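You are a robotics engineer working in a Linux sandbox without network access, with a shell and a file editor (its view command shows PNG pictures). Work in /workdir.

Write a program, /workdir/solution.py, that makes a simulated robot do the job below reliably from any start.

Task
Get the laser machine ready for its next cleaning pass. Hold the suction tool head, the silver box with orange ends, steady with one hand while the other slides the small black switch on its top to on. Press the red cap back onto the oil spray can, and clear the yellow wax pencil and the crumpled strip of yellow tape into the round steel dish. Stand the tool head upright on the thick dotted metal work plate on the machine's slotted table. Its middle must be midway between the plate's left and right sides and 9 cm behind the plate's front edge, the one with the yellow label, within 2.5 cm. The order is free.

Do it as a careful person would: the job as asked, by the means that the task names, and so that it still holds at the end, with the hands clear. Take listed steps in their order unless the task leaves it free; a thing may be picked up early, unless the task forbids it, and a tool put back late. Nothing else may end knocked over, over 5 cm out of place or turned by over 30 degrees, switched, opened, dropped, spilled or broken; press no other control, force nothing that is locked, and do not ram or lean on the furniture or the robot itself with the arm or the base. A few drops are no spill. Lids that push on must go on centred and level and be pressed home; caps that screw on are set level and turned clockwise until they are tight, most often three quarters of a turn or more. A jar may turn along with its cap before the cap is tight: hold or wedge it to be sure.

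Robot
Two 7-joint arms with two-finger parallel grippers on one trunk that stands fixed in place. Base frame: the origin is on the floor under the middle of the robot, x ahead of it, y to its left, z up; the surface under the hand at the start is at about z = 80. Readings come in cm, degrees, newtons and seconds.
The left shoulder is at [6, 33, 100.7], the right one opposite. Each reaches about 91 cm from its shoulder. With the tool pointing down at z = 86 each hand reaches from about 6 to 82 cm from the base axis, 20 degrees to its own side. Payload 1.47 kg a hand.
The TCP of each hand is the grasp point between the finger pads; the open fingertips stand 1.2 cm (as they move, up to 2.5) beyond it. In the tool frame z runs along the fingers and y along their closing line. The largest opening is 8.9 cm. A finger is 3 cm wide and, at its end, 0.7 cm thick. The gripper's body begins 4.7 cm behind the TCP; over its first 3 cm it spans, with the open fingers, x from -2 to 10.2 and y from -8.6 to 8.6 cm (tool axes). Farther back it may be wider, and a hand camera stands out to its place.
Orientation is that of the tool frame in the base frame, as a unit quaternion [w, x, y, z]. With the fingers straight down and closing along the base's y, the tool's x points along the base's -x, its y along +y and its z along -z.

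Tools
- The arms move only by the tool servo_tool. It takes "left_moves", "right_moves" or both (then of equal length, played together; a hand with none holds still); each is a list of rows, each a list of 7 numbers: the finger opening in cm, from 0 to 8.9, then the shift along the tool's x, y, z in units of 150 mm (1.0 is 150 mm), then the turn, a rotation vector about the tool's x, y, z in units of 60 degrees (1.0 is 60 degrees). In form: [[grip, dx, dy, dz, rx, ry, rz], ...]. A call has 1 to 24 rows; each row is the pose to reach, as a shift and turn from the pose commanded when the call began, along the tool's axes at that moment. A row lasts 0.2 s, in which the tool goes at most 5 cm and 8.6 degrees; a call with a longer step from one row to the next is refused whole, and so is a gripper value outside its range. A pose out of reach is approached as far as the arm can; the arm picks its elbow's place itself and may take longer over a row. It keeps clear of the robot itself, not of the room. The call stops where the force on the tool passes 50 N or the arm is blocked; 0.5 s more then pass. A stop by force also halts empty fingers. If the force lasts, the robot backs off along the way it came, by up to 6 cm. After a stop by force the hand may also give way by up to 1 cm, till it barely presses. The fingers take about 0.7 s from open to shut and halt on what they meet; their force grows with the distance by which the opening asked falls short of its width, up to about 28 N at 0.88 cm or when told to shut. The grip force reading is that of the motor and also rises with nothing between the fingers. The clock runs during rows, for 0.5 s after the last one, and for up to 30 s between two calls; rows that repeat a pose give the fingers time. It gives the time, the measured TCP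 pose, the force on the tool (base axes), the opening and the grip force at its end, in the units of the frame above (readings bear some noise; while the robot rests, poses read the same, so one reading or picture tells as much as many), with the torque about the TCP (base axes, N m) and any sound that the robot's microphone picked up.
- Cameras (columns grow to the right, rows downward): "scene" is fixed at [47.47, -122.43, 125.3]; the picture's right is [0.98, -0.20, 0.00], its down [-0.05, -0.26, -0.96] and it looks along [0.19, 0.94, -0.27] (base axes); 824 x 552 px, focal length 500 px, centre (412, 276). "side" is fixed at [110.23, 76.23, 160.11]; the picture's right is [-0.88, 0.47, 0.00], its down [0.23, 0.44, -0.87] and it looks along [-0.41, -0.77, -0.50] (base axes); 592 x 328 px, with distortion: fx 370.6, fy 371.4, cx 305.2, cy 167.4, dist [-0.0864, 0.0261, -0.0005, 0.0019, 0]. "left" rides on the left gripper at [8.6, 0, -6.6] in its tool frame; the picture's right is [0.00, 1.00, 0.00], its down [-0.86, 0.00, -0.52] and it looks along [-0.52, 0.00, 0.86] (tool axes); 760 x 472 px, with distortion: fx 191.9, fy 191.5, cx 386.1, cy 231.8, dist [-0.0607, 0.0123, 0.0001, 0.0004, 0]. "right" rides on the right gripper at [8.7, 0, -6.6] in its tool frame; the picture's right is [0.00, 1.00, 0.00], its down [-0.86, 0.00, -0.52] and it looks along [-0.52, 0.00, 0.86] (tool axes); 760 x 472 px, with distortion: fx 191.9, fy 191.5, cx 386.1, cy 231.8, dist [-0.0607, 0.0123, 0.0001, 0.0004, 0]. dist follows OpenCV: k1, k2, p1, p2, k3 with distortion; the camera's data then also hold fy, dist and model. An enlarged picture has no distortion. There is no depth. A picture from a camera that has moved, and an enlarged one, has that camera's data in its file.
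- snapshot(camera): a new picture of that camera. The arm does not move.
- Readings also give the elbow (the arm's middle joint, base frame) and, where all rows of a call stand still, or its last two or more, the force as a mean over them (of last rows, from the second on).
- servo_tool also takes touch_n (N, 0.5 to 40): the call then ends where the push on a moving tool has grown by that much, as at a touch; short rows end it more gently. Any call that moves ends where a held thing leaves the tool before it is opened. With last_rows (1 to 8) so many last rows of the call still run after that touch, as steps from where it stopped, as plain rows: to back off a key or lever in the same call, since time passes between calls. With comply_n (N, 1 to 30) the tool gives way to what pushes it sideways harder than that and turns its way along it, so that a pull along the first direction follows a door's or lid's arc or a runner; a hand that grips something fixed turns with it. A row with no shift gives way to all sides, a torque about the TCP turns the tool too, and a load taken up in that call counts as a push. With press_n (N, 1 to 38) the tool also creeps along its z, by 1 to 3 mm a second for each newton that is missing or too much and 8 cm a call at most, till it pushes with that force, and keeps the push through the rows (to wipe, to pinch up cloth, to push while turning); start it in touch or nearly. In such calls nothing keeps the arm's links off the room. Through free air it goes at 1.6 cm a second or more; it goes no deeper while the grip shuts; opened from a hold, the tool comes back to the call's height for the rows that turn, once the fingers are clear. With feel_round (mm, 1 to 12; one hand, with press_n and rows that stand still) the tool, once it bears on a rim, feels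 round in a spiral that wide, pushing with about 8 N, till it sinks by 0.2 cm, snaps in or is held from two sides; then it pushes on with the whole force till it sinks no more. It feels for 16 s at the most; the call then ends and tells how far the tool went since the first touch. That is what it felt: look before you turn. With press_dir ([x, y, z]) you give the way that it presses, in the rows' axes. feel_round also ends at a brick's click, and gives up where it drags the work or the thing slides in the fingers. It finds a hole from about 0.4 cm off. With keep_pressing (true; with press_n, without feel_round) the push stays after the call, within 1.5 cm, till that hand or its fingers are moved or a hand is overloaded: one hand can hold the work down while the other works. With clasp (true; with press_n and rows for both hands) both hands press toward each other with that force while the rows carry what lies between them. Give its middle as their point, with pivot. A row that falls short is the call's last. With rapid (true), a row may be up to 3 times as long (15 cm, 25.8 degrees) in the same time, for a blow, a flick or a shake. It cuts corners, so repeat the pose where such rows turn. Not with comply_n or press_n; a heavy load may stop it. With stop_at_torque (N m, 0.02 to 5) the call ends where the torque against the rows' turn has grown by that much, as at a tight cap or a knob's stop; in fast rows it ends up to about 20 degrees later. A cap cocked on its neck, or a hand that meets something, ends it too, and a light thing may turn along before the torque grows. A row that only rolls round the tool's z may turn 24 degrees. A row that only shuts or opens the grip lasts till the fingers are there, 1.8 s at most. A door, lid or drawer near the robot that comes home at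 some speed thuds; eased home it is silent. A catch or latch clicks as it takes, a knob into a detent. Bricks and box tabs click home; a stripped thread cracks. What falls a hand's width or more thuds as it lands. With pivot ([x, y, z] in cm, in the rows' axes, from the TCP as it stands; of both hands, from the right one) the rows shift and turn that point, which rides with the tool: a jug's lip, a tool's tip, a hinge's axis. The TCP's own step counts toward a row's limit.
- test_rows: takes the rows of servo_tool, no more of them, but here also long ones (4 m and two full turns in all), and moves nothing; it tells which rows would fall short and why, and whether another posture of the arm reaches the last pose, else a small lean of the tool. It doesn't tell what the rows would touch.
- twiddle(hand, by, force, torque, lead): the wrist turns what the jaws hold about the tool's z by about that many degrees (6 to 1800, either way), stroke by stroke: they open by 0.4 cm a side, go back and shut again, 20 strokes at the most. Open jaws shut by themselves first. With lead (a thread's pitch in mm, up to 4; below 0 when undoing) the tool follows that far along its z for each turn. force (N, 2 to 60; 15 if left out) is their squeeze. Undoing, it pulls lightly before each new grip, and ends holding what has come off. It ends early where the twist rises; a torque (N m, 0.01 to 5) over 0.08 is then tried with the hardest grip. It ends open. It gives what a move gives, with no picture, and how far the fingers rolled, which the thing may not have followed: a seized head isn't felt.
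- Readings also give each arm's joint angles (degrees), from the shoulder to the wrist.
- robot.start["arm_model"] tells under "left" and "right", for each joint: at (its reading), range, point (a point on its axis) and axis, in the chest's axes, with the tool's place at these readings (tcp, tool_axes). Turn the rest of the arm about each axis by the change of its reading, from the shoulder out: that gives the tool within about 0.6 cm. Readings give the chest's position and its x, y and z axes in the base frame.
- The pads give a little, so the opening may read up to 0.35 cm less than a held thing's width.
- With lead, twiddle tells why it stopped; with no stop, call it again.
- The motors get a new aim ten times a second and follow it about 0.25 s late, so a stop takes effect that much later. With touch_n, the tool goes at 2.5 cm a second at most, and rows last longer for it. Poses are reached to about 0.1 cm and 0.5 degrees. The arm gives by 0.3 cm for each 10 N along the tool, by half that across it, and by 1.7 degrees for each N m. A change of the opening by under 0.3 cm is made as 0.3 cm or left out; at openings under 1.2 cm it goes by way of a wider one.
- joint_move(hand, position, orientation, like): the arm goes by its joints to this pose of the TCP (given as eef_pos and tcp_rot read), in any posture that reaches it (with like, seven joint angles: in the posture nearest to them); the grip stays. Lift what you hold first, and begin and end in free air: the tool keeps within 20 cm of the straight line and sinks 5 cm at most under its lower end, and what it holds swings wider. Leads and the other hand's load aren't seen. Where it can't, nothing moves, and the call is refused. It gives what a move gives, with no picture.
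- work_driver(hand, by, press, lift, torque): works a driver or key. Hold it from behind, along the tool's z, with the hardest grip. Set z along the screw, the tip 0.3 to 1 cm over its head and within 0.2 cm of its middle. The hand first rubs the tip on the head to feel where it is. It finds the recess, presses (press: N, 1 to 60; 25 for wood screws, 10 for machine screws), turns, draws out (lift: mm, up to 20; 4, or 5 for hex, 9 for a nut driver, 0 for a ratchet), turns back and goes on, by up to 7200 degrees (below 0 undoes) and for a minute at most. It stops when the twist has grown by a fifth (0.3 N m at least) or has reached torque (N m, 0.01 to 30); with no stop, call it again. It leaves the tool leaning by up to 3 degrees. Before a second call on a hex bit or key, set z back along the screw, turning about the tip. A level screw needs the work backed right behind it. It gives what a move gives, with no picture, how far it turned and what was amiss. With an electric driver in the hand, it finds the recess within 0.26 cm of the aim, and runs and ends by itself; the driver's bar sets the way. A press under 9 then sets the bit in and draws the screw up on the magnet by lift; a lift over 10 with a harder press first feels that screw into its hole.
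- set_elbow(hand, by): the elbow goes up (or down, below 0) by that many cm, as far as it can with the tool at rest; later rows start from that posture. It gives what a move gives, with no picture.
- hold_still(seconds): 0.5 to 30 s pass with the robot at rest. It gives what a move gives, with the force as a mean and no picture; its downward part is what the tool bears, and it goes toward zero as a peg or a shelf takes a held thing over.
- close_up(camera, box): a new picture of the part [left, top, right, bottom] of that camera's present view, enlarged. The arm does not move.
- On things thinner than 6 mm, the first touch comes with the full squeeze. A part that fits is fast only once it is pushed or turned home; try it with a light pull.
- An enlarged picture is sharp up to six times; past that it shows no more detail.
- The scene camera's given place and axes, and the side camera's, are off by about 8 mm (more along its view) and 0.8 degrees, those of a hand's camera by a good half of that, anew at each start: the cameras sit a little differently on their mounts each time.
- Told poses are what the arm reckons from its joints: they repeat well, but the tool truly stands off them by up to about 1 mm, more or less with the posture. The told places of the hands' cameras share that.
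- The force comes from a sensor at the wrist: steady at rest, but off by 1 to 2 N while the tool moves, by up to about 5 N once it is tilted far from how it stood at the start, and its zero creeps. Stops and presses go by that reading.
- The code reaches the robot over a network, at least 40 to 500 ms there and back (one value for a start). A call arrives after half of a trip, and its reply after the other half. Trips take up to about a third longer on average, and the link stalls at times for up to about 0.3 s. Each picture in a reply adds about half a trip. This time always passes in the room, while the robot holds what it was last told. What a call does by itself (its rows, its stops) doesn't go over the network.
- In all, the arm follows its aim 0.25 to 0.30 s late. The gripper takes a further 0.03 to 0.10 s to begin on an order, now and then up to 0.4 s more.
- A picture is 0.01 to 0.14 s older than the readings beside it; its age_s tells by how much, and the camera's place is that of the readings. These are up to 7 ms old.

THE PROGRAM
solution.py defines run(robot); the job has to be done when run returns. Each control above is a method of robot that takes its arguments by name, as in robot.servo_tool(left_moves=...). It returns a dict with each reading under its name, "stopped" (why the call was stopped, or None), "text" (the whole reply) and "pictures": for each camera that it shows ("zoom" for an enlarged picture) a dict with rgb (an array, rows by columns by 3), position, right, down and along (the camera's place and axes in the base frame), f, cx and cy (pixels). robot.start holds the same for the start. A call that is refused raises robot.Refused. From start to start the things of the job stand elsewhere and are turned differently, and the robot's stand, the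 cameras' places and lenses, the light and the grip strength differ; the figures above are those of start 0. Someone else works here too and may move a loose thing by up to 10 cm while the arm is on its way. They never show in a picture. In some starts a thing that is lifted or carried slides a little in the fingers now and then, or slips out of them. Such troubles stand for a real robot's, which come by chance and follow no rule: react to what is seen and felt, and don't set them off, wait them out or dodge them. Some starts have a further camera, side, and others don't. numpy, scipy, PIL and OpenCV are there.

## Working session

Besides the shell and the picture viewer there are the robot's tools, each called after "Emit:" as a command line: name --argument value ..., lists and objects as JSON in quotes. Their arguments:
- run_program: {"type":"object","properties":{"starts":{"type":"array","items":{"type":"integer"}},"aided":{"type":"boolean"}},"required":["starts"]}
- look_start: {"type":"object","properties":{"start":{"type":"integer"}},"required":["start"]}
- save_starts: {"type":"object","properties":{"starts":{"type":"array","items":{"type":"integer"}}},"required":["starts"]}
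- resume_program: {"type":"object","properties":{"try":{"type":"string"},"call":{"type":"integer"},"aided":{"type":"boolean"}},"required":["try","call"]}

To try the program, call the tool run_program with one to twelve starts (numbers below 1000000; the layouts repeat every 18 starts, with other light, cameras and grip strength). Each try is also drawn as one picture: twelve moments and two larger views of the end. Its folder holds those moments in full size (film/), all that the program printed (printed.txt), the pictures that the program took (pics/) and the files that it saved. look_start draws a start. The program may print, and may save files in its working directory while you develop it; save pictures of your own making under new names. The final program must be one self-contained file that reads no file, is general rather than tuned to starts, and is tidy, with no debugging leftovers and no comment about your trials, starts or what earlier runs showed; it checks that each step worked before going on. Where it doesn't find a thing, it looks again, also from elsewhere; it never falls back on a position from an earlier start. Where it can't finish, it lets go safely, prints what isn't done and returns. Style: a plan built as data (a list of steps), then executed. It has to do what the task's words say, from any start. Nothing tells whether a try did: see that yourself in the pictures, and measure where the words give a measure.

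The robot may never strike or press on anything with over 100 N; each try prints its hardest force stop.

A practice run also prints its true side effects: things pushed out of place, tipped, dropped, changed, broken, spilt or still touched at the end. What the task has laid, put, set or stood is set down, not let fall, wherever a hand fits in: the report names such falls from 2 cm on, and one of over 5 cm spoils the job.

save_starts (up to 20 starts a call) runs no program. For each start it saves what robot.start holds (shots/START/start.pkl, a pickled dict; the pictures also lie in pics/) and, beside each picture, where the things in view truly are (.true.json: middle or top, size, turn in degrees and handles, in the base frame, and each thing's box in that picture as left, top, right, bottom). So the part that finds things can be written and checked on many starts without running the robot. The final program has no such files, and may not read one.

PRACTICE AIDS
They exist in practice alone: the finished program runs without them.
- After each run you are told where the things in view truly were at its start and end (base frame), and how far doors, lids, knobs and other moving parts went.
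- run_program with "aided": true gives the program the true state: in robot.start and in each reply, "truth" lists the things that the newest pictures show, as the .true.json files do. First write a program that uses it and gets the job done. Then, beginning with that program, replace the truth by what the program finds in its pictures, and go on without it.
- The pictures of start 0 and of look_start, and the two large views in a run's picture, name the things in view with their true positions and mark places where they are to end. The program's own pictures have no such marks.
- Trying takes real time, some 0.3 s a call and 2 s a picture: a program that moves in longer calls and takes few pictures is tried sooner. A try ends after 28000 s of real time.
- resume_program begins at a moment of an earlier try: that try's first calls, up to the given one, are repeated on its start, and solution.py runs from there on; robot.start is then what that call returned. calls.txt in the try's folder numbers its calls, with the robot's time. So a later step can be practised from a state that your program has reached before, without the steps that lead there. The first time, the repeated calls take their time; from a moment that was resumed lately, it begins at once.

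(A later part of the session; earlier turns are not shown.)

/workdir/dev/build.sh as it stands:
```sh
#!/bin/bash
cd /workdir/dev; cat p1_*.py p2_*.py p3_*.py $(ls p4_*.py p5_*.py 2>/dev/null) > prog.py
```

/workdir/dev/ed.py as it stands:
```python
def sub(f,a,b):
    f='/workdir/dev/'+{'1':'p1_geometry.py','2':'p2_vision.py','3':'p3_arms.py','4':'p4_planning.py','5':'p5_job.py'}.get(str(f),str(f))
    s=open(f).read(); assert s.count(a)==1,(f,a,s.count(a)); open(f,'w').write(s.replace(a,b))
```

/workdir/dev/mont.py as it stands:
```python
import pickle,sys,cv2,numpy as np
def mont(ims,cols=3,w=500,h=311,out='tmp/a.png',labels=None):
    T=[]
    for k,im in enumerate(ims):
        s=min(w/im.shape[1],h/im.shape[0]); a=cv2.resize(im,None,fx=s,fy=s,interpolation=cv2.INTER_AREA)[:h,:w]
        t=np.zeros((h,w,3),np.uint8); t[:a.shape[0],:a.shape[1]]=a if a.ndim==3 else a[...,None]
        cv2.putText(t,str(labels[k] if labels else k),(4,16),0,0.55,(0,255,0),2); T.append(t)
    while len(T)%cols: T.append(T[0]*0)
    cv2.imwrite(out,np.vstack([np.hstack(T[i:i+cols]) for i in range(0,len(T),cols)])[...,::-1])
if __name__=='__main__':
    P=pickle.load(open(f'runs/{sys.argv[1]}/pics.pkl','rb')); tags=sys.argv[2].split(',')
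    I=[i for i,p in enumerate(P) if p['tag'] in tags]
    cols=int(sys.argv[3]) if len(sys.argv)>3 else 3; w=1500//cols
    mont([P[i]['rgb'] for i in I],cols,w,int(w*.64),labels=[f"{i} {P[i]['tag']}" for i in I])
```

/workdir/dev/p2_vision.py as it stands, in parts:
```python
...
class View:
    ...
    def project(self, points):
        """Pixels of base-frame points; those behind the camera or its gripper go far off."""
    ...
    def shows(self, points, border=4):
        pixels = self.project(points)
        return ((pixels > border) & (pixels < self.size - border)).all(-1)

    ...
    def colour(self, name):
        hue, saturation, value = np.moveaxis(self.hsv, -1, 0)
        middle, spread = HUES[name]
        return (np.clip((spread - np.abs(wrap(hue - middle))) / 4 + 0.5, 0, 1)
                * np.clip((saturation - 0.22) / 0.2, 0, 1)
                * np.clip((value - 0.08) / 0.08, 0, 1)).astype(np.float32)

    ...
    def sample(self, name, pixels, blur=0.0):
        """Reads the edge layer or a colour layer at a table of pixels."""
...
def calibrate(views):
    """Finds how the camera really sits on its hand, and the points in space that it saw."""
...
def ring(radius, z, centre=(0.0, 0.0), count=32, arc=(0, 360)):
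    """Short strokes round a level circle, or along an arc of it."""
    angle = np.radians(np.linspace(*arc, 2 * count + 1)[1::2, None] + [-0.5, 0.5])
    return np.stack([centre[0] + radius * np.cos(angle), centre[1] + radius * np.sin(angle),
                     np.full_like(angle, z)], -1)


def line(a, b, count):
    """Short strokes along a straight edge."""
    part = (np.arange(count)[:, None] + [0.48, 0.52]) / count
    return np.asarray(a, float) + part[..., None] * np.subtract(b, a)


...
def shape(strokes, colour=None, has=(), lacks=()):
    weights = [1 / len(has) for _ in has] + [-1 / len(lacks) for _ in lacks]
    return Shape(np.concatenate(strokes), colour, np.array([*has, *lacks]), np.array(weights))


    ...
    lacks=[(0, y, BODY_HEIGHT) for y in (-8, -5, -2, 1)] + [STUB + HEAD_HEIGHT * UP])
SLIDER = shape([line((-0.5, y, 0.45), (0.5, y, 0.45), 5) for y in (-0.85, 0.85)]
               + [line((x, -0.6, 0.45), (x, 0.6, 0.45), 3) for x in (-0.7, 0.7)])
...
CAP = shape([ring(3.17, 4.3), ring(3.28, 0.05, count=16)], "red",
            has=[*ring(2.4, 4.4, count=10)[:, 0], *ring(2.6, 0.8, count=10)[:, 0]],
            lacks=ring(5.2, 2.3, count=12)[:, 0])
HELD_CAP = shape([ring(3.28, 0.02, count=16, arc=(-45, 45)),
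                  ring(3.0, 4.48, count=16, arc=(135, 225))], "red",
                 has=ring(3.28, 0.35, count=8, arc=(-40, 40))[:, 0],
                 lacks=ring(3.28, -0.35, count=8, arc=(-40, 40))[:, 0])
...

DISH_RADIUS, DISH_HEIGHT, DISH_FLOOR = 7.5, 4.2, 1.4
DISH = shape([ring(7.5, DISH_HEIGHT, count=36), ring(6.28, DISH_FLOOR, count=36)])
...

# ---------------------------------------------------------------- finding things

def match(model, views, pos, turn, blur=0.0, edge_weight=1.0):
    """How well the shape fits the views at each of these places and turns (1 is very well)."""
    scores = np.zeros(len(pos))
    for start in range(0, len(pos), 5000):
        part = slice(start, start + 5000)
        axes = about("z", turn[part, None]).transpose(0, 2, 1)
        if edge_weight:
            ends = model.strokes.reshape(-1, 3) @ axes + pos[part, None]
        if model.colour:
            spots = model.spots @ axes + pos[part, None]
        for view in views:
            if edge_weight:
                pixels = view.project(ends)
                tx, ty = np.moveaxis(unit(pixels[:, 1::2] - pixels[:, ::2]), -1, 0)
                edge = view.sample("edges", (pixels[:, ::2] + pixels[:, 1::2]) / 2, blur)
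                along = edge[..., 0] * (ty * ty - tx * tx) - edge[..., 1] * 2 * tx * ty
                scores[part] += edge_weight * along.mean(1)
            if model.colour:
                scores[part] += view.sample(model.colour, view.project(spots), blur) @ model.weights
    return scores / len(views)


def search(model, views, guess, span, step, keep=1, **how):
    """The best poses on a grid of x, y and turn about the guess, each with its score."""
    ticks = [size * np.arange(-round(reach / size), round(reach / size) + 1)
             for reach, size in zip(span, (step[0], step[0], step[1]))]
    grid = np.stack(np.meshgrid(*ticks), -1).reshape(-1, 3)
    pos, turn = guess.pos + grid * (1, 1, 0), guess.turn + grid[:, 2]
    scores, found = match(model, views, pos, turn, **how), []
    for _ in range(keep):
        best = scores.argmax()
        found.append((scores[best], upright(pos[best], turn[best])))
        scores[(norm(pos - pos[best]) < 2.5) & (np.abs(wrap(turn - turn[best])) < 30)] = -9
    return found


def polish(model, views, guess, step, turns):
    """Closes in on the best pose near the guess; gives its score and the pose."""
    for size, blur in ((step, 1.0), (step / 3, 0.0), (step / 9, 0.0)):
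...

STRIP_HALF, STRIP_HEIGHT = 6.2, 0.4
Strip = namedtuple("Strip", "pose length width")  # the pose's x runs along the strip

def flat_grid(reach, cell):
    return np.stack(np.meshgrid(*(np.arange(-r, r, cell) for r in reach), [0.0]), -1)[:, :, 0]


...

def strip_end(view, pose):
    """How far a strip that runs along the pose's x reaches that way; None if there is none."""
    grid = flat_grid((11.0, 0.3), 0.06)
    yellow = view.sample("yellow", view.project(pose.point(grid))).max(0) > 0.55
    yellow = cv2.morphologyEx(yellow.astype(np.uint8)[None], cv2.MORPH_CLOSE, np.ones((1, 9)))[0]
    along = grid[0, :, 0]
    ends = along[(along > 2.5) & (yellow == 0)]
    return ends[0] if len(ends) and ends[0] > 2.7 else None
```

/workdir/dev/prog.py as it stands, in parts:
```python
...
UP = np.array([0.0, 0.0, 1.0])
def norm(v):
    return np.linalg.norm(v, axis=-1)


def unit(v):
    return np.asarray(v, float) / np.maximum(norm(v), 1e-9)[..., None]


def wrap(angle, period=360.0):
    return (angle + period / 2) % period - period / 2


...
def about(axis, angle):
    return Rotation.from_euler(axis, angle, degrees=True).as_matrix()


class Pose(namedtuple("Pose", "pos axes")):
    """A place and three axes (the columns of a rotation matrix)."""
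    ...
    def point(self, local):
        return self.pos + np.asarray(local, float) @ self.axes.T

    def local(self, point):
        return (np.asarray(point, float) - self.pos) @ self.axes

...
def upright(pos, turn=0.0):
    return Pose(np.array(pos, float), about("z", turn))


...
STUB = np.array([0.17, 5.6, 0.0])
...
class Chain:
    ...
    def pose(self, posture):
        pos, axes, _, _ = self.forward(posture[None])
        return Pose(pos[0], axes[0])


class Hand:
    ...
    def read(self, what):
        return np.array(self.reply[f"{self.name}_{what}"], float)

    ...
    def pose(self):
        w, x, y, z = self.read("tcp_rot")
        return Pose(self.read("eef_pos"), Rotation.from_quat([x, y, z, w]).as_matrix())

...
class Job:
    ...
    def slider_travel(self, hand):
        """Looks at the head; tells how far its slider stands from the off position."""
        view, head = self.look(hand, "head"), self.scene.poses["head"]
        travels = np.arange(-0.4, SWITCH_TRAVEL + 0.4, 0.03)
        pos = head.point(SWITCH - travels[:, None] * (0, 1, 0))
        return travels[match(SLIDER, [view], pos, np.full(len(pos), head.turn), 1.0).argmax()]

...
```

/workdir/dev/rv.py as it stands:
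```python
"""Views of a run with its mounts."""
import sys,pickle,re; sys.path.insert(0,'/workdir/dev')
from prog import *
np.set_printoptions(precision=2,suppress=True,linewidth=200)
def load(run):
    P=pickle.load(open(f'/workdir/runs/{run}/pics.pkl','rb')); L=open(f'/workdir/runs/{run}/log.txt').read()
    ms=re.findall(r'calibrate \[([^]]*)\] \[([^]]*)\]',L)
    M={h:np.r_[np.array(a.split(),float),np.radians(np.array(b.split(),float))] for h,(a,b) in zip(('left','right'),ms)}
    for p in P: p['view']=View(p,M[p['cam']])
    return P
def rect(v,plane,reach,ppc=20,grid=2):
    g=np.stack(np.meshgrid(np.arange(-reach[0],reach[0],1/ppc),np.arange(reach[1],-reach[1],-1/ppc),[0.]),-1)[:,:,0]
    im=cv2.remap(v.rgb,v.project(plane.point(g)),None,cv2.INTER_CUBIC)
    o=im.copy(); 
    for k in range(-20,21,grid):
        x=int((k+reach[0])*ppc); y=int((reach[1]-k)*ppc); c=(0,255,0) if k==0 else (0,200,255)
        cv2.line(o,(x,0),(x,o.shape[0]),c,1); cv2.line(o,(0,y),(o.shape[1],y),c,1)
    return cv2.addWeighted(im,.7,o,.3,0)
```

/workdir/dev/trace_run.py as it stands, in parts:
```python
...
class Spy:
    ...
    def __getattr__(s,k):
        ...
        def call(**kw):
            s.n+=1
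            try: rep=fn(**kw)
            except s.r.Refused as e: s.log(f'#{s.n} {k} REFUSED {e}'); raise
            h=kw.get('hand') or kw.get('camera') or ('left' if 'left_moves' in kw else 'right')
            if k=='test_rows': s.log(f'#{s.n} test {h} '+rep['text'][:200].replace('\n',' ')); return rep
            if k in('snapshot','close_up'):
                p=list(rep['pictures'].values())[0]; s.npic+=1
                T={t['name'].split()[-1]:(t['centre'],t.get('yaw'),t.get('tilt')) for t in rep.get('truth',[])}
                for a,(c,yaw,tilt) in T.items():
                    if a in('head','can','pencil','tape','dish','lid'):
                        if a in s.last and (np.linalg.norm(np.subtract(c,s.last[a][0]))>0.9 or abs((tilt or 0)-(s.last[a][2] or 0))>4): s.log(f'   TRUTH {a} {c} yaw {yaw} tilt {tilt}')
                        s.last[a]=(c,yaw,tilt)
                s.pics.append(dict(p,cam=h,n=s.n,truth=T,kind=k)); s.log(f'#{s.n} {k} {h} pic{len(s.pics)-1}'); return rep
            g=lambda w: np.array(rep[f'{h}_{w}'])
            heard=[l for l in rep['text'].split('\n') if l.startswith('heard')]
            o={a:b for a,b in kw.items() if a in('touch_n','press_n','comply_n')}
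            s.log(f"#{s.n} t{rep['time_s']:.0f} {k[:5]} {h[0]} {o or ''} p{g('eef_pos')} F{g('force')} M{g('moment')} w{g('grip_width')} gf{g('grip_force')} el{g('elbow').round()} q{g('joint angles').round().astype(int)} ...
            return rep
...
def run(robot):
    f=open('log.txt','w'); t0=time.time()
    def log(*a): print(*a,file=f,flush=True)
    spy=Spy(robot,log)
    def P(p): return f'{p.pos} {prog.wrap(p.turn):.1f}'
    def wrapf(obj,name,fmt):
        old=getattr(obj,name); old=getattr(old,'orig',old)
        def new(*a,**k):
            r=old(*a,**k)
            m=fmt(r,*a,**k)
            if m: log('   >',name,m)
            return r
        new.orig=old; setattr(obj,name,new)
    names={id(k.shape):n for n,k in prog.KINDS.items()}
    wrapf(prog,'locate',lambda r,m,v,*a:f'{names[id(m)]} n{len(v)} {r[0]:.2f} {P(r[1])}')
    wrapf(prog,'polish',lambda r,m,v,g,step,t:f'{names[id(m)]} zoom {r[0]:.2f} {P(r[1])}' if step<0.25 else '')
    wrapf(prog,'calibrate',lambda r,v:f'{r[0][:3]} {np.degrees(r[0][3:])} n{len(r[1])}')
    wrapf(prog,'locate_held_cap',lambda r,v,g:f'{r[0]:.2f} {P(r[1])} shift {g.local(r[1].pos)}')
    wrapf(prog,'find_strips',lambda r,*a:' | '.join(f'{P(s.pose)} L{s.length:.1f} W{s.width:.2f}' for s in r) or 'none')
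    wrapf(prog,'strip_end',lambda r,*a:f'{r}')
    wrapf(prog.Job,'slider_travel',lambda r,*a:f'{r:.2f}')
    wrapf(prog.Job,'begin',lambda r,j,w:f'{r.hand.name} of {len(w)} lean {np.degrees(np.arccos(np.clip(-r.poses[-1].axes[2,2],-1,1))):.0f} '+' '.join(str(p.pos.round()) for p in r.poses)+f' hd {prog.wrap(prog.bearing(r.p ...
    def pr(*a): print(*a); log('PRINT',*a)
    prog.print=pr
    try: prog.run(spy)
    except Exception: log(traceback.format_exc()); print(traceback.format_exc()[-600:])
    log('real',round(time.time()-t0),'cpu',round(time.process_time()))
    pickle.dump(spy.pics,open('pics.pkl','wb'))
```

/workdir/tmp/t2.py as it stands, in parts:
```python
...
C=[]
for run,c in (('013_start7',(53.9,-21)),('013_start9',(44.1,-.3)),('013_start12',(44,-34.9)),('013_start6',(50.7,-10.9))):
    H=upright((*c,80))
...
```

View /workdir/tmp/a.png

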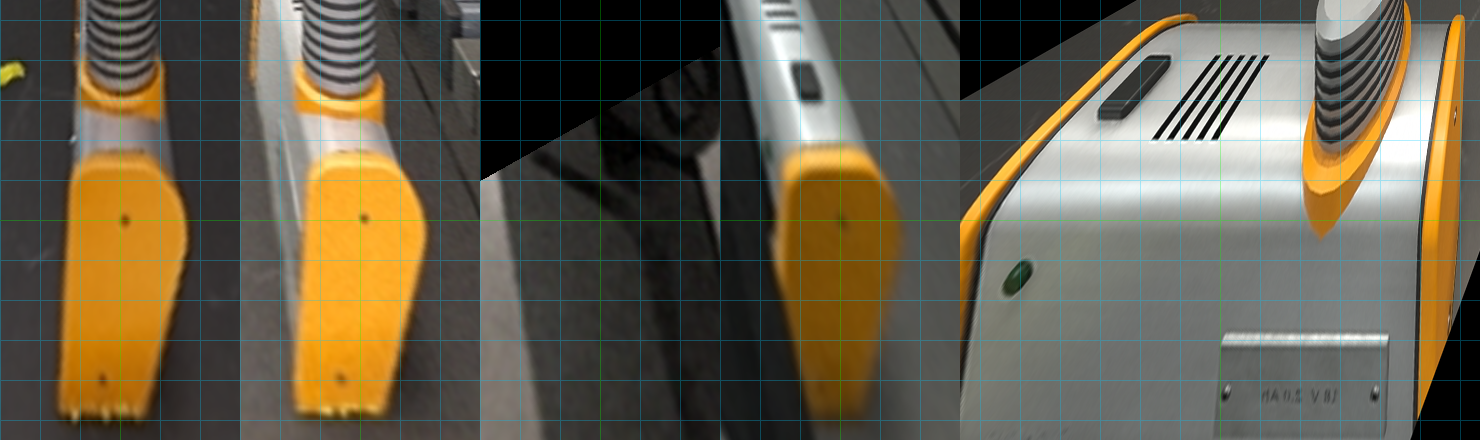

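```bash
cd /workdir && grep -n "find_strips" runs/013_start11/log.txt | sed -n '4,7p'; cat > tmp/t3.py <<'E'
import sys; sys.path.insert(0,'dev')
from rv import *
from mont import mont
ims=[]
for run,ns in (('013_start11',(128,130,138)),('013_start9',(141,))):
  for p in load(run):
    if p['n'] in ns:
        v=p['view']; y=v.colour('yellow'); ims+= [v.rgb[120:440,220:540],(np.dstack([y]*3)*255).astype(np.uint8)[120:440,220:540]]
mont(ims[0::2]+ims[1::2],4,320,320)
E
python tmp/t3.py
```

```text
163:   > find_strips [27.69 -3.34 81.8 ] 120.3 L14.5 W1.08 | [23.06  0.37 81.8 ] 50.2 L8.1 W0.68
174:   > find_strips [ 22.91 -50.85  80.4 ] 13.1 L12.6 W1.65
177:   > find_strips [ 23.65 -50.66  80.4 ] 13.2 L11.1 W1.53
207:   > find_strips [ 23.01 -50.88  80.4 ] 12.6 L12.5 W1.65
```

View /workdir/tmp/a.png

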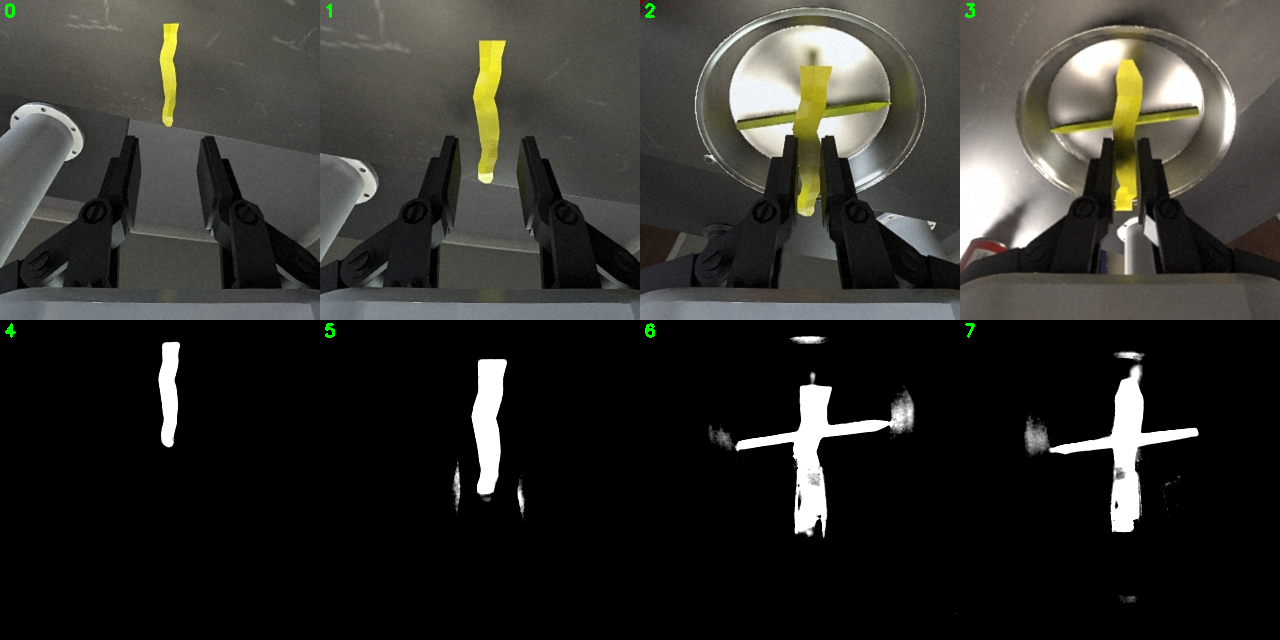

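```bash
cd /workdir && cat > tmp/t4.py <<'E'
import sys; sys.path.insert(0,'dev')
from rv import *
from mont import mont
V=[]
for run,c in (('013_start7',(53.9,-21)),('013_start9',(44.1,-.3)),('013_start12',(44,-34.9)),('013_start6',(50.7,-10.9)),('013_start5',(60.5,-41.4)),('013_start11',(54,-15.2))):
    H=upright((*c,80)); P=load(run)
    V+=[(p['view'],H) for p in P[:14] if norm(p['view'].pose.pos-H.pos)<55]
def sc(st):
    m=shape([st]); return np.mean([match(m,[v],H.pos[None],np.zeros(1))[0] for v,H in V])
prof=[(-3.15,0.1),(-2.9,6),(-2.55,11.3),(-1.9,12.4),(-1.0,12.7),(0.6,12.7),(2.0,12.0),(2.9,10.6),(3.25,8.8),(2.3,4.7),(1.25,0.2),(-3.15,0.1)]
for a,b in zip(prof,prof[1:]):
    t=unit(np.subtract(b,a)); n=np.array([-t[1],t[0]]); out=[]
    for d in np.arange(-0.6,0.61,0.1):
        for y in (10.2,10.35,10.5,10.9,11.05,11.2):
            A,B=np.add(a,d*n),np.add(b,d*n)
            out.append((sc(np.vstack([line((A[0],s*y,A[1]),(B[0],s*y,B[1]),3) for s in(1,-1)])),d,y))
    i=max(o for o in out if o[2]<10.7); o=max(o for o in out if o[2]>10.7); print(a,b,np.array(i),np.array(o))
print([ (round(z,1),round(sc(ring(2.0,z,STUB,12)),2)) for z in np.arange(13,19.4,0.3)])
P=load('013_start7'); pl=upright((75.45,-16,90))
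ims=[rect(P[i]['view'],pl@upright((-4,0,0),-90),(40,14),9,2) for i in (8,9)]+[rect(P[i]['view'],pl@upright((-4,0,-5),-90),(40,14),9,2) for i in (8,9)]
cv2.imwrite('tmp/a.png',np.hstack([np.vstack(ims[:2]),np.vstack(ims[2:])])[...,::-1])
E
python tmp/t4.py | sed 's/np.float64//g'
```

```text
(-3.15, 0.1) (-2.9, 6) [ 0.51 -0.3  10.35] [ 0.43 -0.4  10.9 ]
(-2.9, 6) (-2.55, 11.3) [ 0.56 -0.2  10.35] [ 0.52  0.1  11.2 ]
(-2.55, 11.3) (-1.9, 12.4) [ 0.56 -0.3  10.35] [ 0.5  0.1 11.2]
(-1.9, 12.4) (-1.0, 12.7) [ 0.61 -0.4  10.2 ] [ 0.62 -0.1  11.2 ]
(-1.0, 12.7) (0.6, 12.7) [ 0.63 -0.4  10.2 ] [ 0.63 -0.1  11.2 ]
(0.6, 12.7) (2.0, 12.0) [ 0.58 -0.4  10.35] [ 0.54 -0.   11.2 ]
(2.0, 12.0) (2.9, 10.6) [ 0.51 -0.3  10.35] [ 0.36 -0.   11.2 ]
(2.9, 10.6) (3.25, 8.8) [ 0.16  0.1  10.5 ] [ 0.29  0.1  11.2 ]
(3.25, 8.8) (2.3, 4.7) [ 0.12  0.3  10.5 ] [ 0.25  0.1  11.2 ]
(2.3, 4.7) (1.25, 0.2) [ 0.06  0.6  10.5 ] [ 0.24  0.6  11.05]
(1.25, 0.2) (-3.15, 0.1) [ 0.  -0.6 10.2] [ 0.15  0.3  11.2 ]
[((13.0), (0.29)), ((13.3), (0.29)), ((13.6), (0.28)), ((13.9), (0.26)), ((14.2), (0.22)), ((14.5), (0.18)), ((14.8), (0.17)), ((15.1), (0.18)), ((15.4), (0.17)), ((15.7), (0.17)), ((16.0), (0.17)), ((16.3), (0.17)), ((16.6), (0.17)), ((16.9), (0.18)), ((17.2), (0.21)), ((17.5), (0.24)), ((17.8), (0.26)), ((18.1), (0.32)), ((18.4), (0.39)), ((18.7), (0.48)), ((19.0), (0.54)), ((19.3), (0.39))]
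```

View /workdir/tmp/a.png

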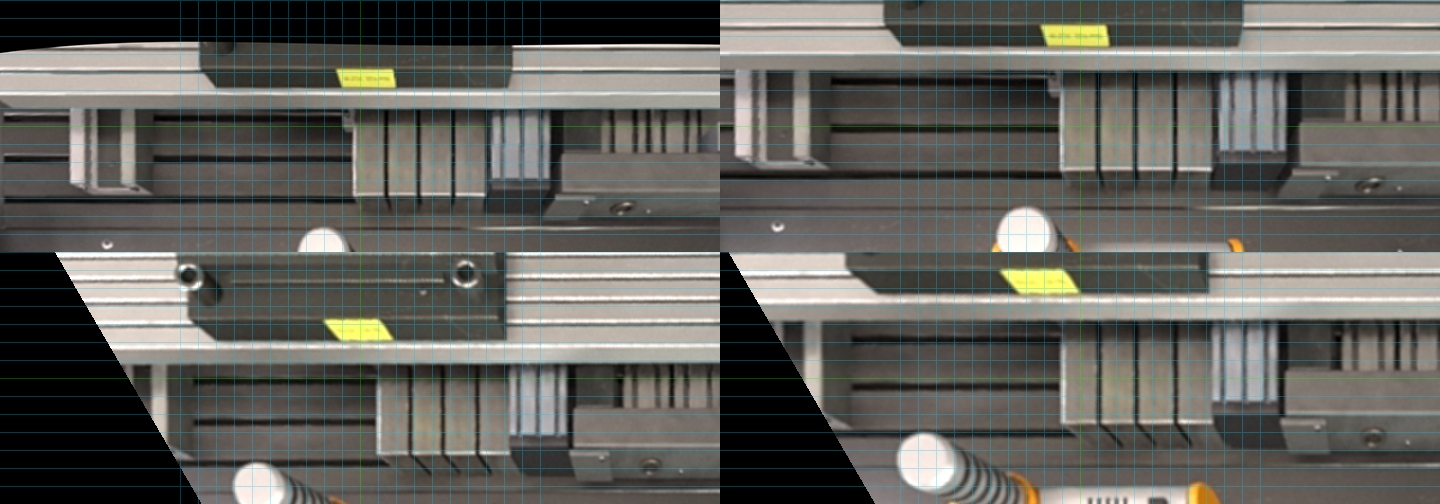

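```bash
cd /workdir && python - <<'E'
import sys; sys.path.insert(0,'dev')
from ed import sub
s=open('dev/p2_vision.py').read(); a=s.index('# ---------------------------------------------------------------- finding things'); b=s.index('STRIP_HALF, STRIP_HEIGHT = ')
new='''# ---------------------------------------------------------------- finding things

def match(model, views, pos, axes, blur=0.0, edge_weight=1.0):
    """How well the shape fits the views at each of these places and axes (1 is very well)."""
    scores, rows = np.zeros(len(pos)), np.broadcast_to(axes, (len(pos), 3, 3)).transpose(0, 2, 1)
    for start in range(0, len(pos), 5000):
        part = slice(start, start + 5000)
        if edge_weight:
            ends = model.strokes.reshape(-1, 3) @ rows[part] + pos[part, None]
        if model.colour:
            spots = model.spots @ rows[part] + pos[part, None]
        for view in views:
            if edge_weight:
                pixels = view.project(ends)
                tx, ty = np.moveaxis(unit(pixels[:, 1::2] - pixels[:, ::2]), -1, 0)
                edge = view.sample("edges", (pixels[:, ::2] + pixels[:, 1::2]) / 2, blur)
                along = edge[..., 0] * (ty * ty - tx * tx) - edge[..., 1] * 2 * tx * ty
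                scores[part] += edge_weight * along.mean(1)
            if model.colour:
                scores[part] += view.sample(model.colour, view.project(spots), blur) @ model.weights
    return scores / len(views)


def search(model, views, guess, span, step, keep=1, **how):
    """The best poses on a grid of x, y and turn about the guess, each with its score."""
    ticks = [size * np.arange(-round(reach / size), round(reach / size) + 1)
             for reach, size in zip(span, (step[0], step[0], step[1]))]
    grid = np.stack(np.meshgrid(*ticks), -1).reshape(-1, 3)
    pos, turn = guess.pos + grid * (1, 1, 0), grid[:, 2]
    axes = about("z", turn[:, None]) @ guess.axes
    scores, found = match(model, views, pos, axes, **how), []
    for _ in range(keep):
        best = scores.argmax()
        found.append((scores[best], Pose(pos[best], axes[best])))
        scores[(norm(pos - pos[best]) < 2.5) & (np.abs(wrap(turn - turn[best])) < 30)] = -9
    return found


def polish(model, views, guess, step, turns):
    """Closes in on the best pose near the guess; gives its score and the pose."""
    for size, blur in ((step, 1.0), (step / 3, 0.0), (step / 9, 0.0)):
        span = (3 * size, 3 * size, 12 * size * turns)
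        (score, guess), = search(model, views, guess, span, (size, 4 * size), blur=blur)
    return score, guess


def locate(model, views, guess, span):
    """Looks for the shape within the span (x, y, turn) of the guess; gives score and pose."""
    if model.colour:
        rough = search(model, views, guess, span, (0.9, 8.0), 4, blur=1.5, edge_weight=0)
    else:
        rough = search(model, views, guess, span, (0.5, 8.0), 4, blur=1.2)
    return max((polish(model, views, pose, 0.3, span[2] > 0) for _, pose in [*rough, (0, guess)]),
               key=lambda found: found[0])


def evolve(model, views, pos, axes, stages):
    """Improves poses by random moves every way; a stage is (poses kept, tries, size, blur)."""
    rng = np.random.default_rng(0)
    coloured = model.spots[model.weights > 0]
    middle = coloured.mean(0)
    radius, centres = norm(coloured - middle).mean(), pos + axes @ middle
    for keep, tries, size, blur in stages:
        moves = size * rng.normal(size=(len(axes), tries, 6)) * rng.random((len(axes), tries, 1))
        moves[:, 0] = 0
        turns = Rotation.from_rotvec(moves[..., 3:].reshape(-1, 3) / radius).as_matrix()
        centres = (centres[:, None] + moves[..., :3]).reshape(-1, 3)
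        axes = turns @ np.repeat(axes, tries, 0)
        scores = match(model, views, centres - axes @ middle, axes, blur, blur < 2)
        best = scores.reshape(-1, tries).argmax(1) + np.arange(0, len(scores), tries)
        best = best[np.argsort(-scores[best])[:keep]]
        centres, axes, scores = centres[best], axes[best], scores[best]
    return [(score, Pose(centre - turn @ middle, turn))
            for score, centre, turn in zip(scores, centres, axes)]


FINE_STAGES = [(8, 100, size, blur) for size, blur in
               ((1.0, 1.5), (0.8, 1.5), (0.6, 1.0), (0.5, 1.0), (0.4, 1.0), (0.3, 0), (0.2, 0), (0.1, 0))]
ROUGH_STAGES = [(400, 1, 0, 2.0), (200, 30, 1.5, 2.0), (100, 30, 1.0, 2.0), (50, 30, 1.0, 1.5),
                (24, 50, 1.0, 1.5), (12, 80, 1.0, 1.5)]


def settle(model, views, guesses):
    """The best pose, tilted or not, near one of the guesses; gives score and pose."""
    pos, axes = map(np.array, zip(*guesses))
    return evolve(model, views, pos, axes, FINE_STAGES)[0]


def coloured_points(colour, views, low, high):
    """Points within these bounds that have the colour in the views that show them."""
    points = np.random.default_rng(0).uniform(low, high, (800, 800, 3))
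    strength, weights = 0.0, 1e-3
    for view in views:
        weight = view.shows(points) / norm(points - view.pose.pos)
        strength += weight * view.sample(colour, view.project(points), 1.0)
        weights += weight
    strength = (strength / weights).ravel()
    best = np.argsort(-strength)[:1500]
    return points.reshape(-1, 3)[best[strength[best] > 0.4]]


def hunt(model, views, points):
    """Poses of a thing that may lie anyhow, with two of its coloured spots on these points."""
    rng = np.random.default_rng(0)
    if len(points) < 2:
        return []
    pairs = [rng.choice(source, (2, 400000)) for source in (points, model.spots[model.weights > 0])]
    apart, wanted = (norm(b - a) for a, b in pairs)
    fitting = np.flatnonzero((np.abs(apart - wanted) < 0.7) & (wanted > 0.6 * wanted.max()))[:20000]
    if not len(fitting):
        return []
    frames = []
    for a, b in (pair[:, fitting] for pair in pairs):
        x = unit(b - a)
        y = unit(np.cross(x, rng.normal(size=x.shape)))
        frames.append(((a + b) / 2, np.stack([x, y, np.cross(x, y)], -1)))
    (there, seen), (here, own) = frames
    axes = seen @ own.transpose(0, 2, 1)
    pos = there - (axes @ here[..., None])[..., 0]
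    return evolve(model, views, pos, axes, ROUGH_STAGES + FINE_STAGES)


def locate_held_cap(view, guess):
    """Where the cap sits between the fingers; the guess's x points to the camera's side."""
    shifts = flat_grid((2.0, 2.0), 0.04).reshape(-1, 3)[:, (0, 2, 1)]
    pos = guess.point(shifts)
    scores = match(HELD_CAP, [view], pos, guess.axes, blur=1.0)
    best = (scores - 0.05 * norm(shifts)).argmax()
    return scores[best], Pose(pos[best], guess.axes)


'''
s=s[:a]+new+s[b:]
s=s[:s.index('def strip_end')]
s=s.replace('STRIP_HALF, STRIP_HEIGHT = 6.2, 0.4\n','')
open('dev/p2_vision.py','w').write(s)
sub(2,'''SLIDER = shape(''','''OUTLINE = [(-3.15, 0.1), (-2.85, 6.0), (-2.55, 11.3), (-1.0, 12.7), (1.4, 12.4), (2.9, 10.6),
           (3.25, 8.8), (2.3, 4.7), (1.3, 0.1)]
WHOLE_HEAD = shape(
    [ring(2.0, z, STUB, 10) for z in (14.5, 16.0, 17.5, 18.4)]
    + [ring(2.04, 19.08, STUB, 20), ring(2.52, 12.95, STUB, 10)]
    + [line((a[0], y, a[1]), (b[0], y, b[1]), int(np.hypot(*np.subtract(a, b)) / 2.5) + 1)
       for a, b in zip(OUTLINE, OUTLINE[1:] + OUTLINE[:1]) for y in (-11.15, -10.3, 10.3, 11.15)],
    "orange",
    has=[(0.92 * x, y, 0.3 + 0.95 * z) for x, z in OUTLINE for y in (-10.75, 10.75)]
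    + list(ring(2.35, 13.2, STUB, 6)[:, 0]),
    lacks=[(0, y, z) for y in (-7, -2, 2, 7) for z in (3, 9)] + [STUB + 18 * UP])
SLIDER = shape(''')
sub(2,'''DISH_RADIUS, DISH_HEIGHT, DISH_FLOOR =''','''# The pencil and the tape: the origin is in the middle and x runs along them.
STRIP_HALF, STRIP_HEIGHT = 6.1, 0.4
STRIP = shape([line((-5.5, y, 0), (5.5, y, 0), 8) for y in (-0.45, 0.45)], "yellow",
              has=[(x, 0, 0) for x in np.linspace(-5.6, 5.6, 15)],
              lacks=[(x, y, 0) for x in (-4.5, -1.5, 1.5, 4.5) for y in (-1.3, 1.3)]
              + [(x, 0, 0) for x in (-7.2, -6.7, 6.7, 7.2)])

DISH_RADIUS, DISH_HEIGHT, DISH_FLOOR =''')
sub(5,'match(SLIDER, [view], pos, np.full(len(pos), head.turn), 1.0)','match(SLIDER, [view], pos, head.axes, 1.0)')
sub('trace_run.py',"T={t['name'].split()[-1]:(t['centre'],t.get('yaw'),t.get('tilt')) for t in rep.get('truth',[])}","T={t['name'].split()[-1]:(t['centre'],t.get('yaw'),t.get('tilt'),t.get('handles')) for t in rep.get('truth',[]) if 'laser' not in t['name'] and t['centre'][2]<125}")
sub('trace_run.py',"for a,(c,yaw,tilt) in T.items()","for a,(c,yaw,tilt,_) in T.items()")
sub('trace_run.py',"    wrapf(prog,'strip_end',lambda r,*a:f'{r}')\n","")
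E
bash dev/build.sh; cat > tmp/t5.py <<'E'
import sys,time; sys.path.insert(0,'dev')
from rv import *
def surveys(run):
    P=load(run); L=open(f'runs/{run}/log.txt').read().split('\n'); out=[]; cur=[]; nc=0
    for l in L:
        m=re.match(r'#\d+ snapshot \w+ pic(\d+)',l)
        if m: cur.append(P[int(m[1])])
        if 'calibrate' in l:
            nc+=1
            if nc%2==0: out.append(cur[-10:]); cur=[]
    return out
if __name__=='__main__':
  for run,model,col,key,idx in (('013_start6',WHOLE_HEAD,'orange','head',(0,1,2)),('012_start1',STRIP,'yellow','pencil',(5,6)),('012_start3',STRIP,'yellow','tape',(1,2)),('013_start6',CAP,'red','lid',(0,))):
    S=surveys(run)
    for i in idx:
        if i>=len(S): continue
        V=[p['view'] for p in S[i]]; t=time.time()
        pts=coloured_points(col,V,(12,-65,79),(95,55,104 if key=='head' else 87)); t1=time.time()-t
        R=hunt(model,V,pts); tr=[p['truth'][key] for p in S[i] if key in p['truth']][:1]
        print(run,i,len(pts),f'{t1:.1f} {time.time()-t:.1f}s',tr)
        for s,p in R[:8:2]: print(f'    {s:.2f}',p.point((0,0,{'head':9.7,'lid':2.3}.get(key,0))),p.axes[:,0 if col=='yellow' else 2],p.axes[:,1] if key=='head' else '')
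E
python tmp/t5.py
```

```text
013_start6 0 1244 1.4 5.1s [([50.7, -10.9, 89.7], -90.0, 0)]
    0.61 [ 50.58 -11.05  89.81] [0.   0.01 1.  ] [ 0.01  1.   -0.01]
    0.61 [ 50.54 -11.03  89.79] [0.01 0.01 1.  ] [ 0.01  1.   -0.01]
    0.47 [ 49.2  -10.96  89.79] [0.08 0.02 1.  ] [ 0.18  0.98 -0.03]
    0.42 [ 49.73 -10.92  89.94] [0.19 0.01 0.98] [-0.09  1.    0.  ]
013_start6 1 1500 1.2 4.8s [([60.8, -28.6, 85.5], -89.0, 112)]
    0.85 [ 60.52 -28.73  85.89] [-0.95 -0.02 -0.3 ] [-0.01  1.   -0.05]
    0.84 [ 60.59 -28.89  85.82] [-0.96 -0.03 -0.29] [-0.02  1.   -0.05]
    0.84 [ 60.52 -28.82  85.81] [-0.96 -0.02 -0.29] [-0.01  1.   -0.04]
    0.84 [ 60.93 -28.78  86.  ] [-0.97 -0.   -0.25] [ 0.01  1.   -0.04]
013_start6 2 1392 1.2 4.8s [([60.8, -28.6, 85.5], -89.0, 112)]
    0.76 [ 60.82 -28.77  85.32] [-0.92 -0.02 -0.39] [-0.01  1.   -0.03]
    0.76 [ 60.79 -28.74  85.37] [-0.93 -0.02 -0.38] [-0.01  1.   -0.04]
    0.76 [ 60.79 -28.75  85.33] [-0.93 -0.02 -0.37] [-0.    1.   -0.04]
    0.76 [ 60.81 -28.71  85.39] [-0.92 -0.03 -0.38] [-0.01  1.   -0.04]
012_start1 5 1500 1.2 2.4s [([32.3, -6.5, 81.8], 69.0, 180)]
    0.78 [32.36 -6.72 81.84] [ 0.93 -0.37  0.02] 
    0.77 [31.84 -6.41 81.77] [ 0.92 -0.38  0.02] 
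    0.64 [ 42.78 -55.22  80.26] [ 0.51  0.86 -0.05] 
    0.64 [ 42.77 -55.18  80.31] [ 0.5   0.86 -0.05] 
012_start1 6 1500 1.1 2.4s [([32.3, -6.5, 81.8], 69.0, 180)]
    0.93 [31.6  -6.46 81.77] [ 0.94 -0.35  0.  ] 
    0.92 [31.65 -6.45 81.73] [-0.93  0.36 -0.01] 
    0.81 [ 42.81 -55.28  80.05] [-0.5  -0.86  0.05] 
    0.81 [ 42.8  -55.24  80.07] [-0.51 -0.86  0.05] 
012_start3 1 1500 1.1 2.3s [([37.4, 5.3, 82.2], -146.0, 173)]
    0.82 [37.3   5.39 82.34] [ 0.81  0.59 -0.01] 
    0.82 [37.27  5.38 82.31] [-0.81 -0.59  0.01] 
    0.82 [37.26  5.36 82.29] [0.81 0.58 0.  ] 
    0.81 [37.24  5.38 82.4 ] [ 0.82  0.57 -0.04] 
012_start3 2 1500 1.2 2.4s [([37.4, 5.3, 82.2], -146.0, 173)]
    0.80 [37.4   5.41 82.2 ] [ 0.83  0.56 -0.03] 
    0.79 [37.4   5.37 82.26] [-0.82 -0.57  0.05] 
    0.79 [37.46  5.38 82.26] [ 0.82  0.57 -0.04] 
    0.79 [37.47  5.42 82.24] [ 0.82  0.58 -0.06] 
013_start6 0 1500 1.1 3.3s [([27.0, 23.5, 82.3], -90.0, 0)]
    0.78 [26.88 23.52 82.56] [ 0.03 -0.09  1.  ] 
    0.77 [26.81 23.49 82.56] [ 0.03 -0.09  1.  ] 
    0.77 [26.86 23.52 82.53] [ 0.05 -0.1   0.99] 
    0.77 [26.88 23.53 82.57] [ 0.08 -0.09  0.99] 
```

```bash
cd /workdir && grep -h "has moved" runs/01[23]*/printed.txt | wc -l; grep -H "TRUTH \(can\|dish\)" runs/013*/log.txt | head -5; python - <<'E'
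import sys; sys.path.insert(0,'dev')
from ed import sub
sub(2,'''STRIP = shape([line((-5.5, y, 0), (5.5, y, 0), 8) for y in (-0.45, 0.45)], "yellow",
              has=[(x, 0, 0) for x in np.linspace(-5.6, 5.6, 15)],
              lacks=[(x, y, 0) for x in (-4.5, -1.5, 1.5, 4.5) for y in (-1.3, 1.3)]
              + [(x, 0, 0) for x in (-7.2, -6.7, 6.7, 7.2)])''','''STRIP = shape([line((-5.5, y, 0), (5.5, y, 0), 8) for y in (-0.45, 0.45)]
              + [line((x, -0.3, 0), (x, 0.3, 0), 3) for x in (-STRIP_HALF, STRIP_HALF)], "yellow",
              has=[(x, 0, 0) for x in np.linspace(-5.4, 5.4, 15)],
              lacks=[(x, y, 0) for x in (-4.5, -1.5, 1.5, 4.5) for y in (-1.3, 1.3)]
              + [(x, 0, 0) for x in (-7.2, -6.7, 6.7, 7.2)])''')
E
bash dev/build.sh; cat > tmp/t6.py <<'E'
import sys,time,glob; sys.path.insert(0,'dev')
from rv import *
for run in sorted(glob.glob('runs/01[23]_start*'))[int(sys.argv[1])::2]:
    run=run[5:]; P=load(run)[:10]; V=[p['view'] for p in P]; T={}
    for p in P: T.update(p['truth'])
    _,cloud=calibrate(V[5:]); c=cloud[(np.abs(cloud[:,:2]-(40,-5))<(22,55)).all(1)&(np.abs(cloud[:,2]-80)<6),2]
    zs=np.arange(75,85,.05); z=zs[np.maximum(1-np.abs(c-zs[:,None])/.6,0).sum(1).argmax()]
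    s=f'{run} z{z:.2f} n{len(c)}'
    for key,model,h,mid in (('head',WHOLE_HEAD,35,9.7),('lid',CAP,19,2.3),('strip',STRIP,19,0)):
        pts=coloured_points(model.colour,V,(10,-68,79.5),(100,60,80+h))
        for k in range(3 if key=='strip' else 2):
            R=hunt(model,V,pts)
            if not R: s+=' -'; break
            sc,p=R[0]; c=p.point((0,0,mid)); tr=[T[n][0] for n in (('pencil','tape') if key=='strip' else (key,)) if n in T]
            e=min((c-t for t in tr),key=norm) if tr else c*0; tilt=np.degrees(np.arcsin(abs(p.axes[2,0])) if key=='strip' else np.arccos(p.axes[2,2]))
            s+=f' | {key[0]} {sc:.2f} '+(f'{norm(e[:2]):.1f},{e[2]:.1f} t{tilt:.0f}' if norm(e)<3 else f'X{c.round().astype(int)}')
            pts=pts[norm(pts-c)>14] if key=='head' else pts[norm(pts-c)>6] if key=='lid' else pts[(norm(p.local(pts)[:,1:])>1.6)|(np.abs(p.local(pts)[:,0])>7.5)]
    print(s,flush=True)
E
(python tmp/t6.py 0 > tmp/o0 &  python tmp/t6.py 1 > tmp/o1; wait); cat tmp/o0 tmp/o1
```

```text
0
012_start1 z80.60 n42 | h 0.49 0.2,0.1 t3 | h 0.27 X[ 50 -14  79] | l 0.76 0.2,0.2 t4 | l 0.76 0.2,0.2 t4 | s 0.86 0.2,-0.0 t0 | s 0.78 0.3,-0.3 t4 | s 0.69 X[68 38 86]
012_start3 z80.00 n30 | h 0.85 0.1,0.4 t0 | h 0.85 0.1,0.4 t0 | l 0.72 0.4,0.1 t6 | l 0.72 0.4,0.1 t4 | s 1.14 0.1,0.2 t0 | s 0.93 X[ 78 -29  89] | s 1.14 0.1,0.1 t1
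013_start10 z80.00 n50 | h 0.51 0.3,0.2 t1 | h 0.36 1.5,0.6 t5 | l 0.76 0.2,-0.1 t7 | l 0.76 0.1,-0.0 t7 | s 0.97 X[ 77 -19  89] | s 0.95 X[ 77 -19  90] | s 0.95 X[ 77 -19  90]
013_start12 z80.70 n20 | h 0.25 X[ 40 -34  83] | h 0.25 0.9,1.0 t165 | l 0.74 0.1,-0.2 t5 | l 0.74 0.2,-0.2 t1 | s 1.11 0.1,0.2 t2 | s 0.82 0.3,0.2 t2 | s 0.66 X[73 27 86]
013_start6 z79.80 n44 | h 0.61 0.2,0.1 t1 | h 0.32 2.6,0.4 t5 | l 0.78 0.0,0.2 t5 | l 0.77 0.1,0.1 t5 | s 0.90 X[ 78 -29  88] | s 0.90 X[ 78 -29  88] | s 0.88 X[ 78 -29  88]
013_start8 z80.45 n53 | h 0.85 0.3,0.4 t1 | h 0.85 0.3,0.4 t1 | l 0.73 0.4,-0.1 t13 | l 0.73 0.3,-0.0 t9 | s 1.04 X[77 -9 90] | s 1.02 X[75 -6 92] | s 1.05 X[77 -9 90]
012_start2 z80.10 n35 | h 0.78 0.0,0.1 t1 | h 0.77 0.0,0.1 t1 | l 0.75 0.3,0.2 t7 | l 0.75 0.2,0.2 t4 | s 1.13 0.1,0.2 t0 | s 0.81 0.3,0.2 t2 | s 0.59 X[68 33 86]
012_start4 z80.10 n40 | h 0.43 0.9,0.2 t2 | h 0.26 X[ 46 -14  90] | l 0.83 0.1,0.2 t1 | l 0.83 0.1,0.1 t2 | s 1.06 0.2,0.2 t1 | s 0.69 X[68 36 87] | s 0.60 X[ 83 -28  89]
013_start11 z80.75 n17 | h 0.73 0.1,0.1 t1 | h 0.36 1.9,0.1 t51 | l 0.75 0.1,0.1 t2 | l 0.75 0.1,0.1 t1 | s 0.71 X[ 77 -39  90] | s 0.72 X[ 77 -39  89] | s 0.79 0.1,-0.1 t1
013_start5 z80.15 n29 | h 0.50 2.3,-0.4 t5 | h 0.40 X[ 61 -42  82] | l 0.80 0.1,0.1 t1 | l 0.80 0.1,0.0 t1 | s 0.85 0.2,0.1 t0 | s 0.83 0.2,0.2 t1 | s 0.82 0.0,-0.2 t1
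013_start7 z79.90 n65 | h 0.68 0.1,0.4 t1 | h 0.69 0.0,0.5 t1 | l 0.77 0.1,0.1 t2 | l 0.77 0.0,0.1 t3 | s 0.97 X[ 77 -19  90] | s 0.95 X[ 74 -15  93] | s 0.95 X[ 77 -19  89]
013_start9 z80.15 n56 | h 0.56 0.2,0.3 t1 | h 0.56 0.2,0.1 t1 | l 0.73 0.1,0.2 t5 | l 0.74 0.2,0.1 t4 | s 1.03 X[78 -9 89] | s 1.01 X[76 -7 91] | s 1.04 X[73 -6 94]
```

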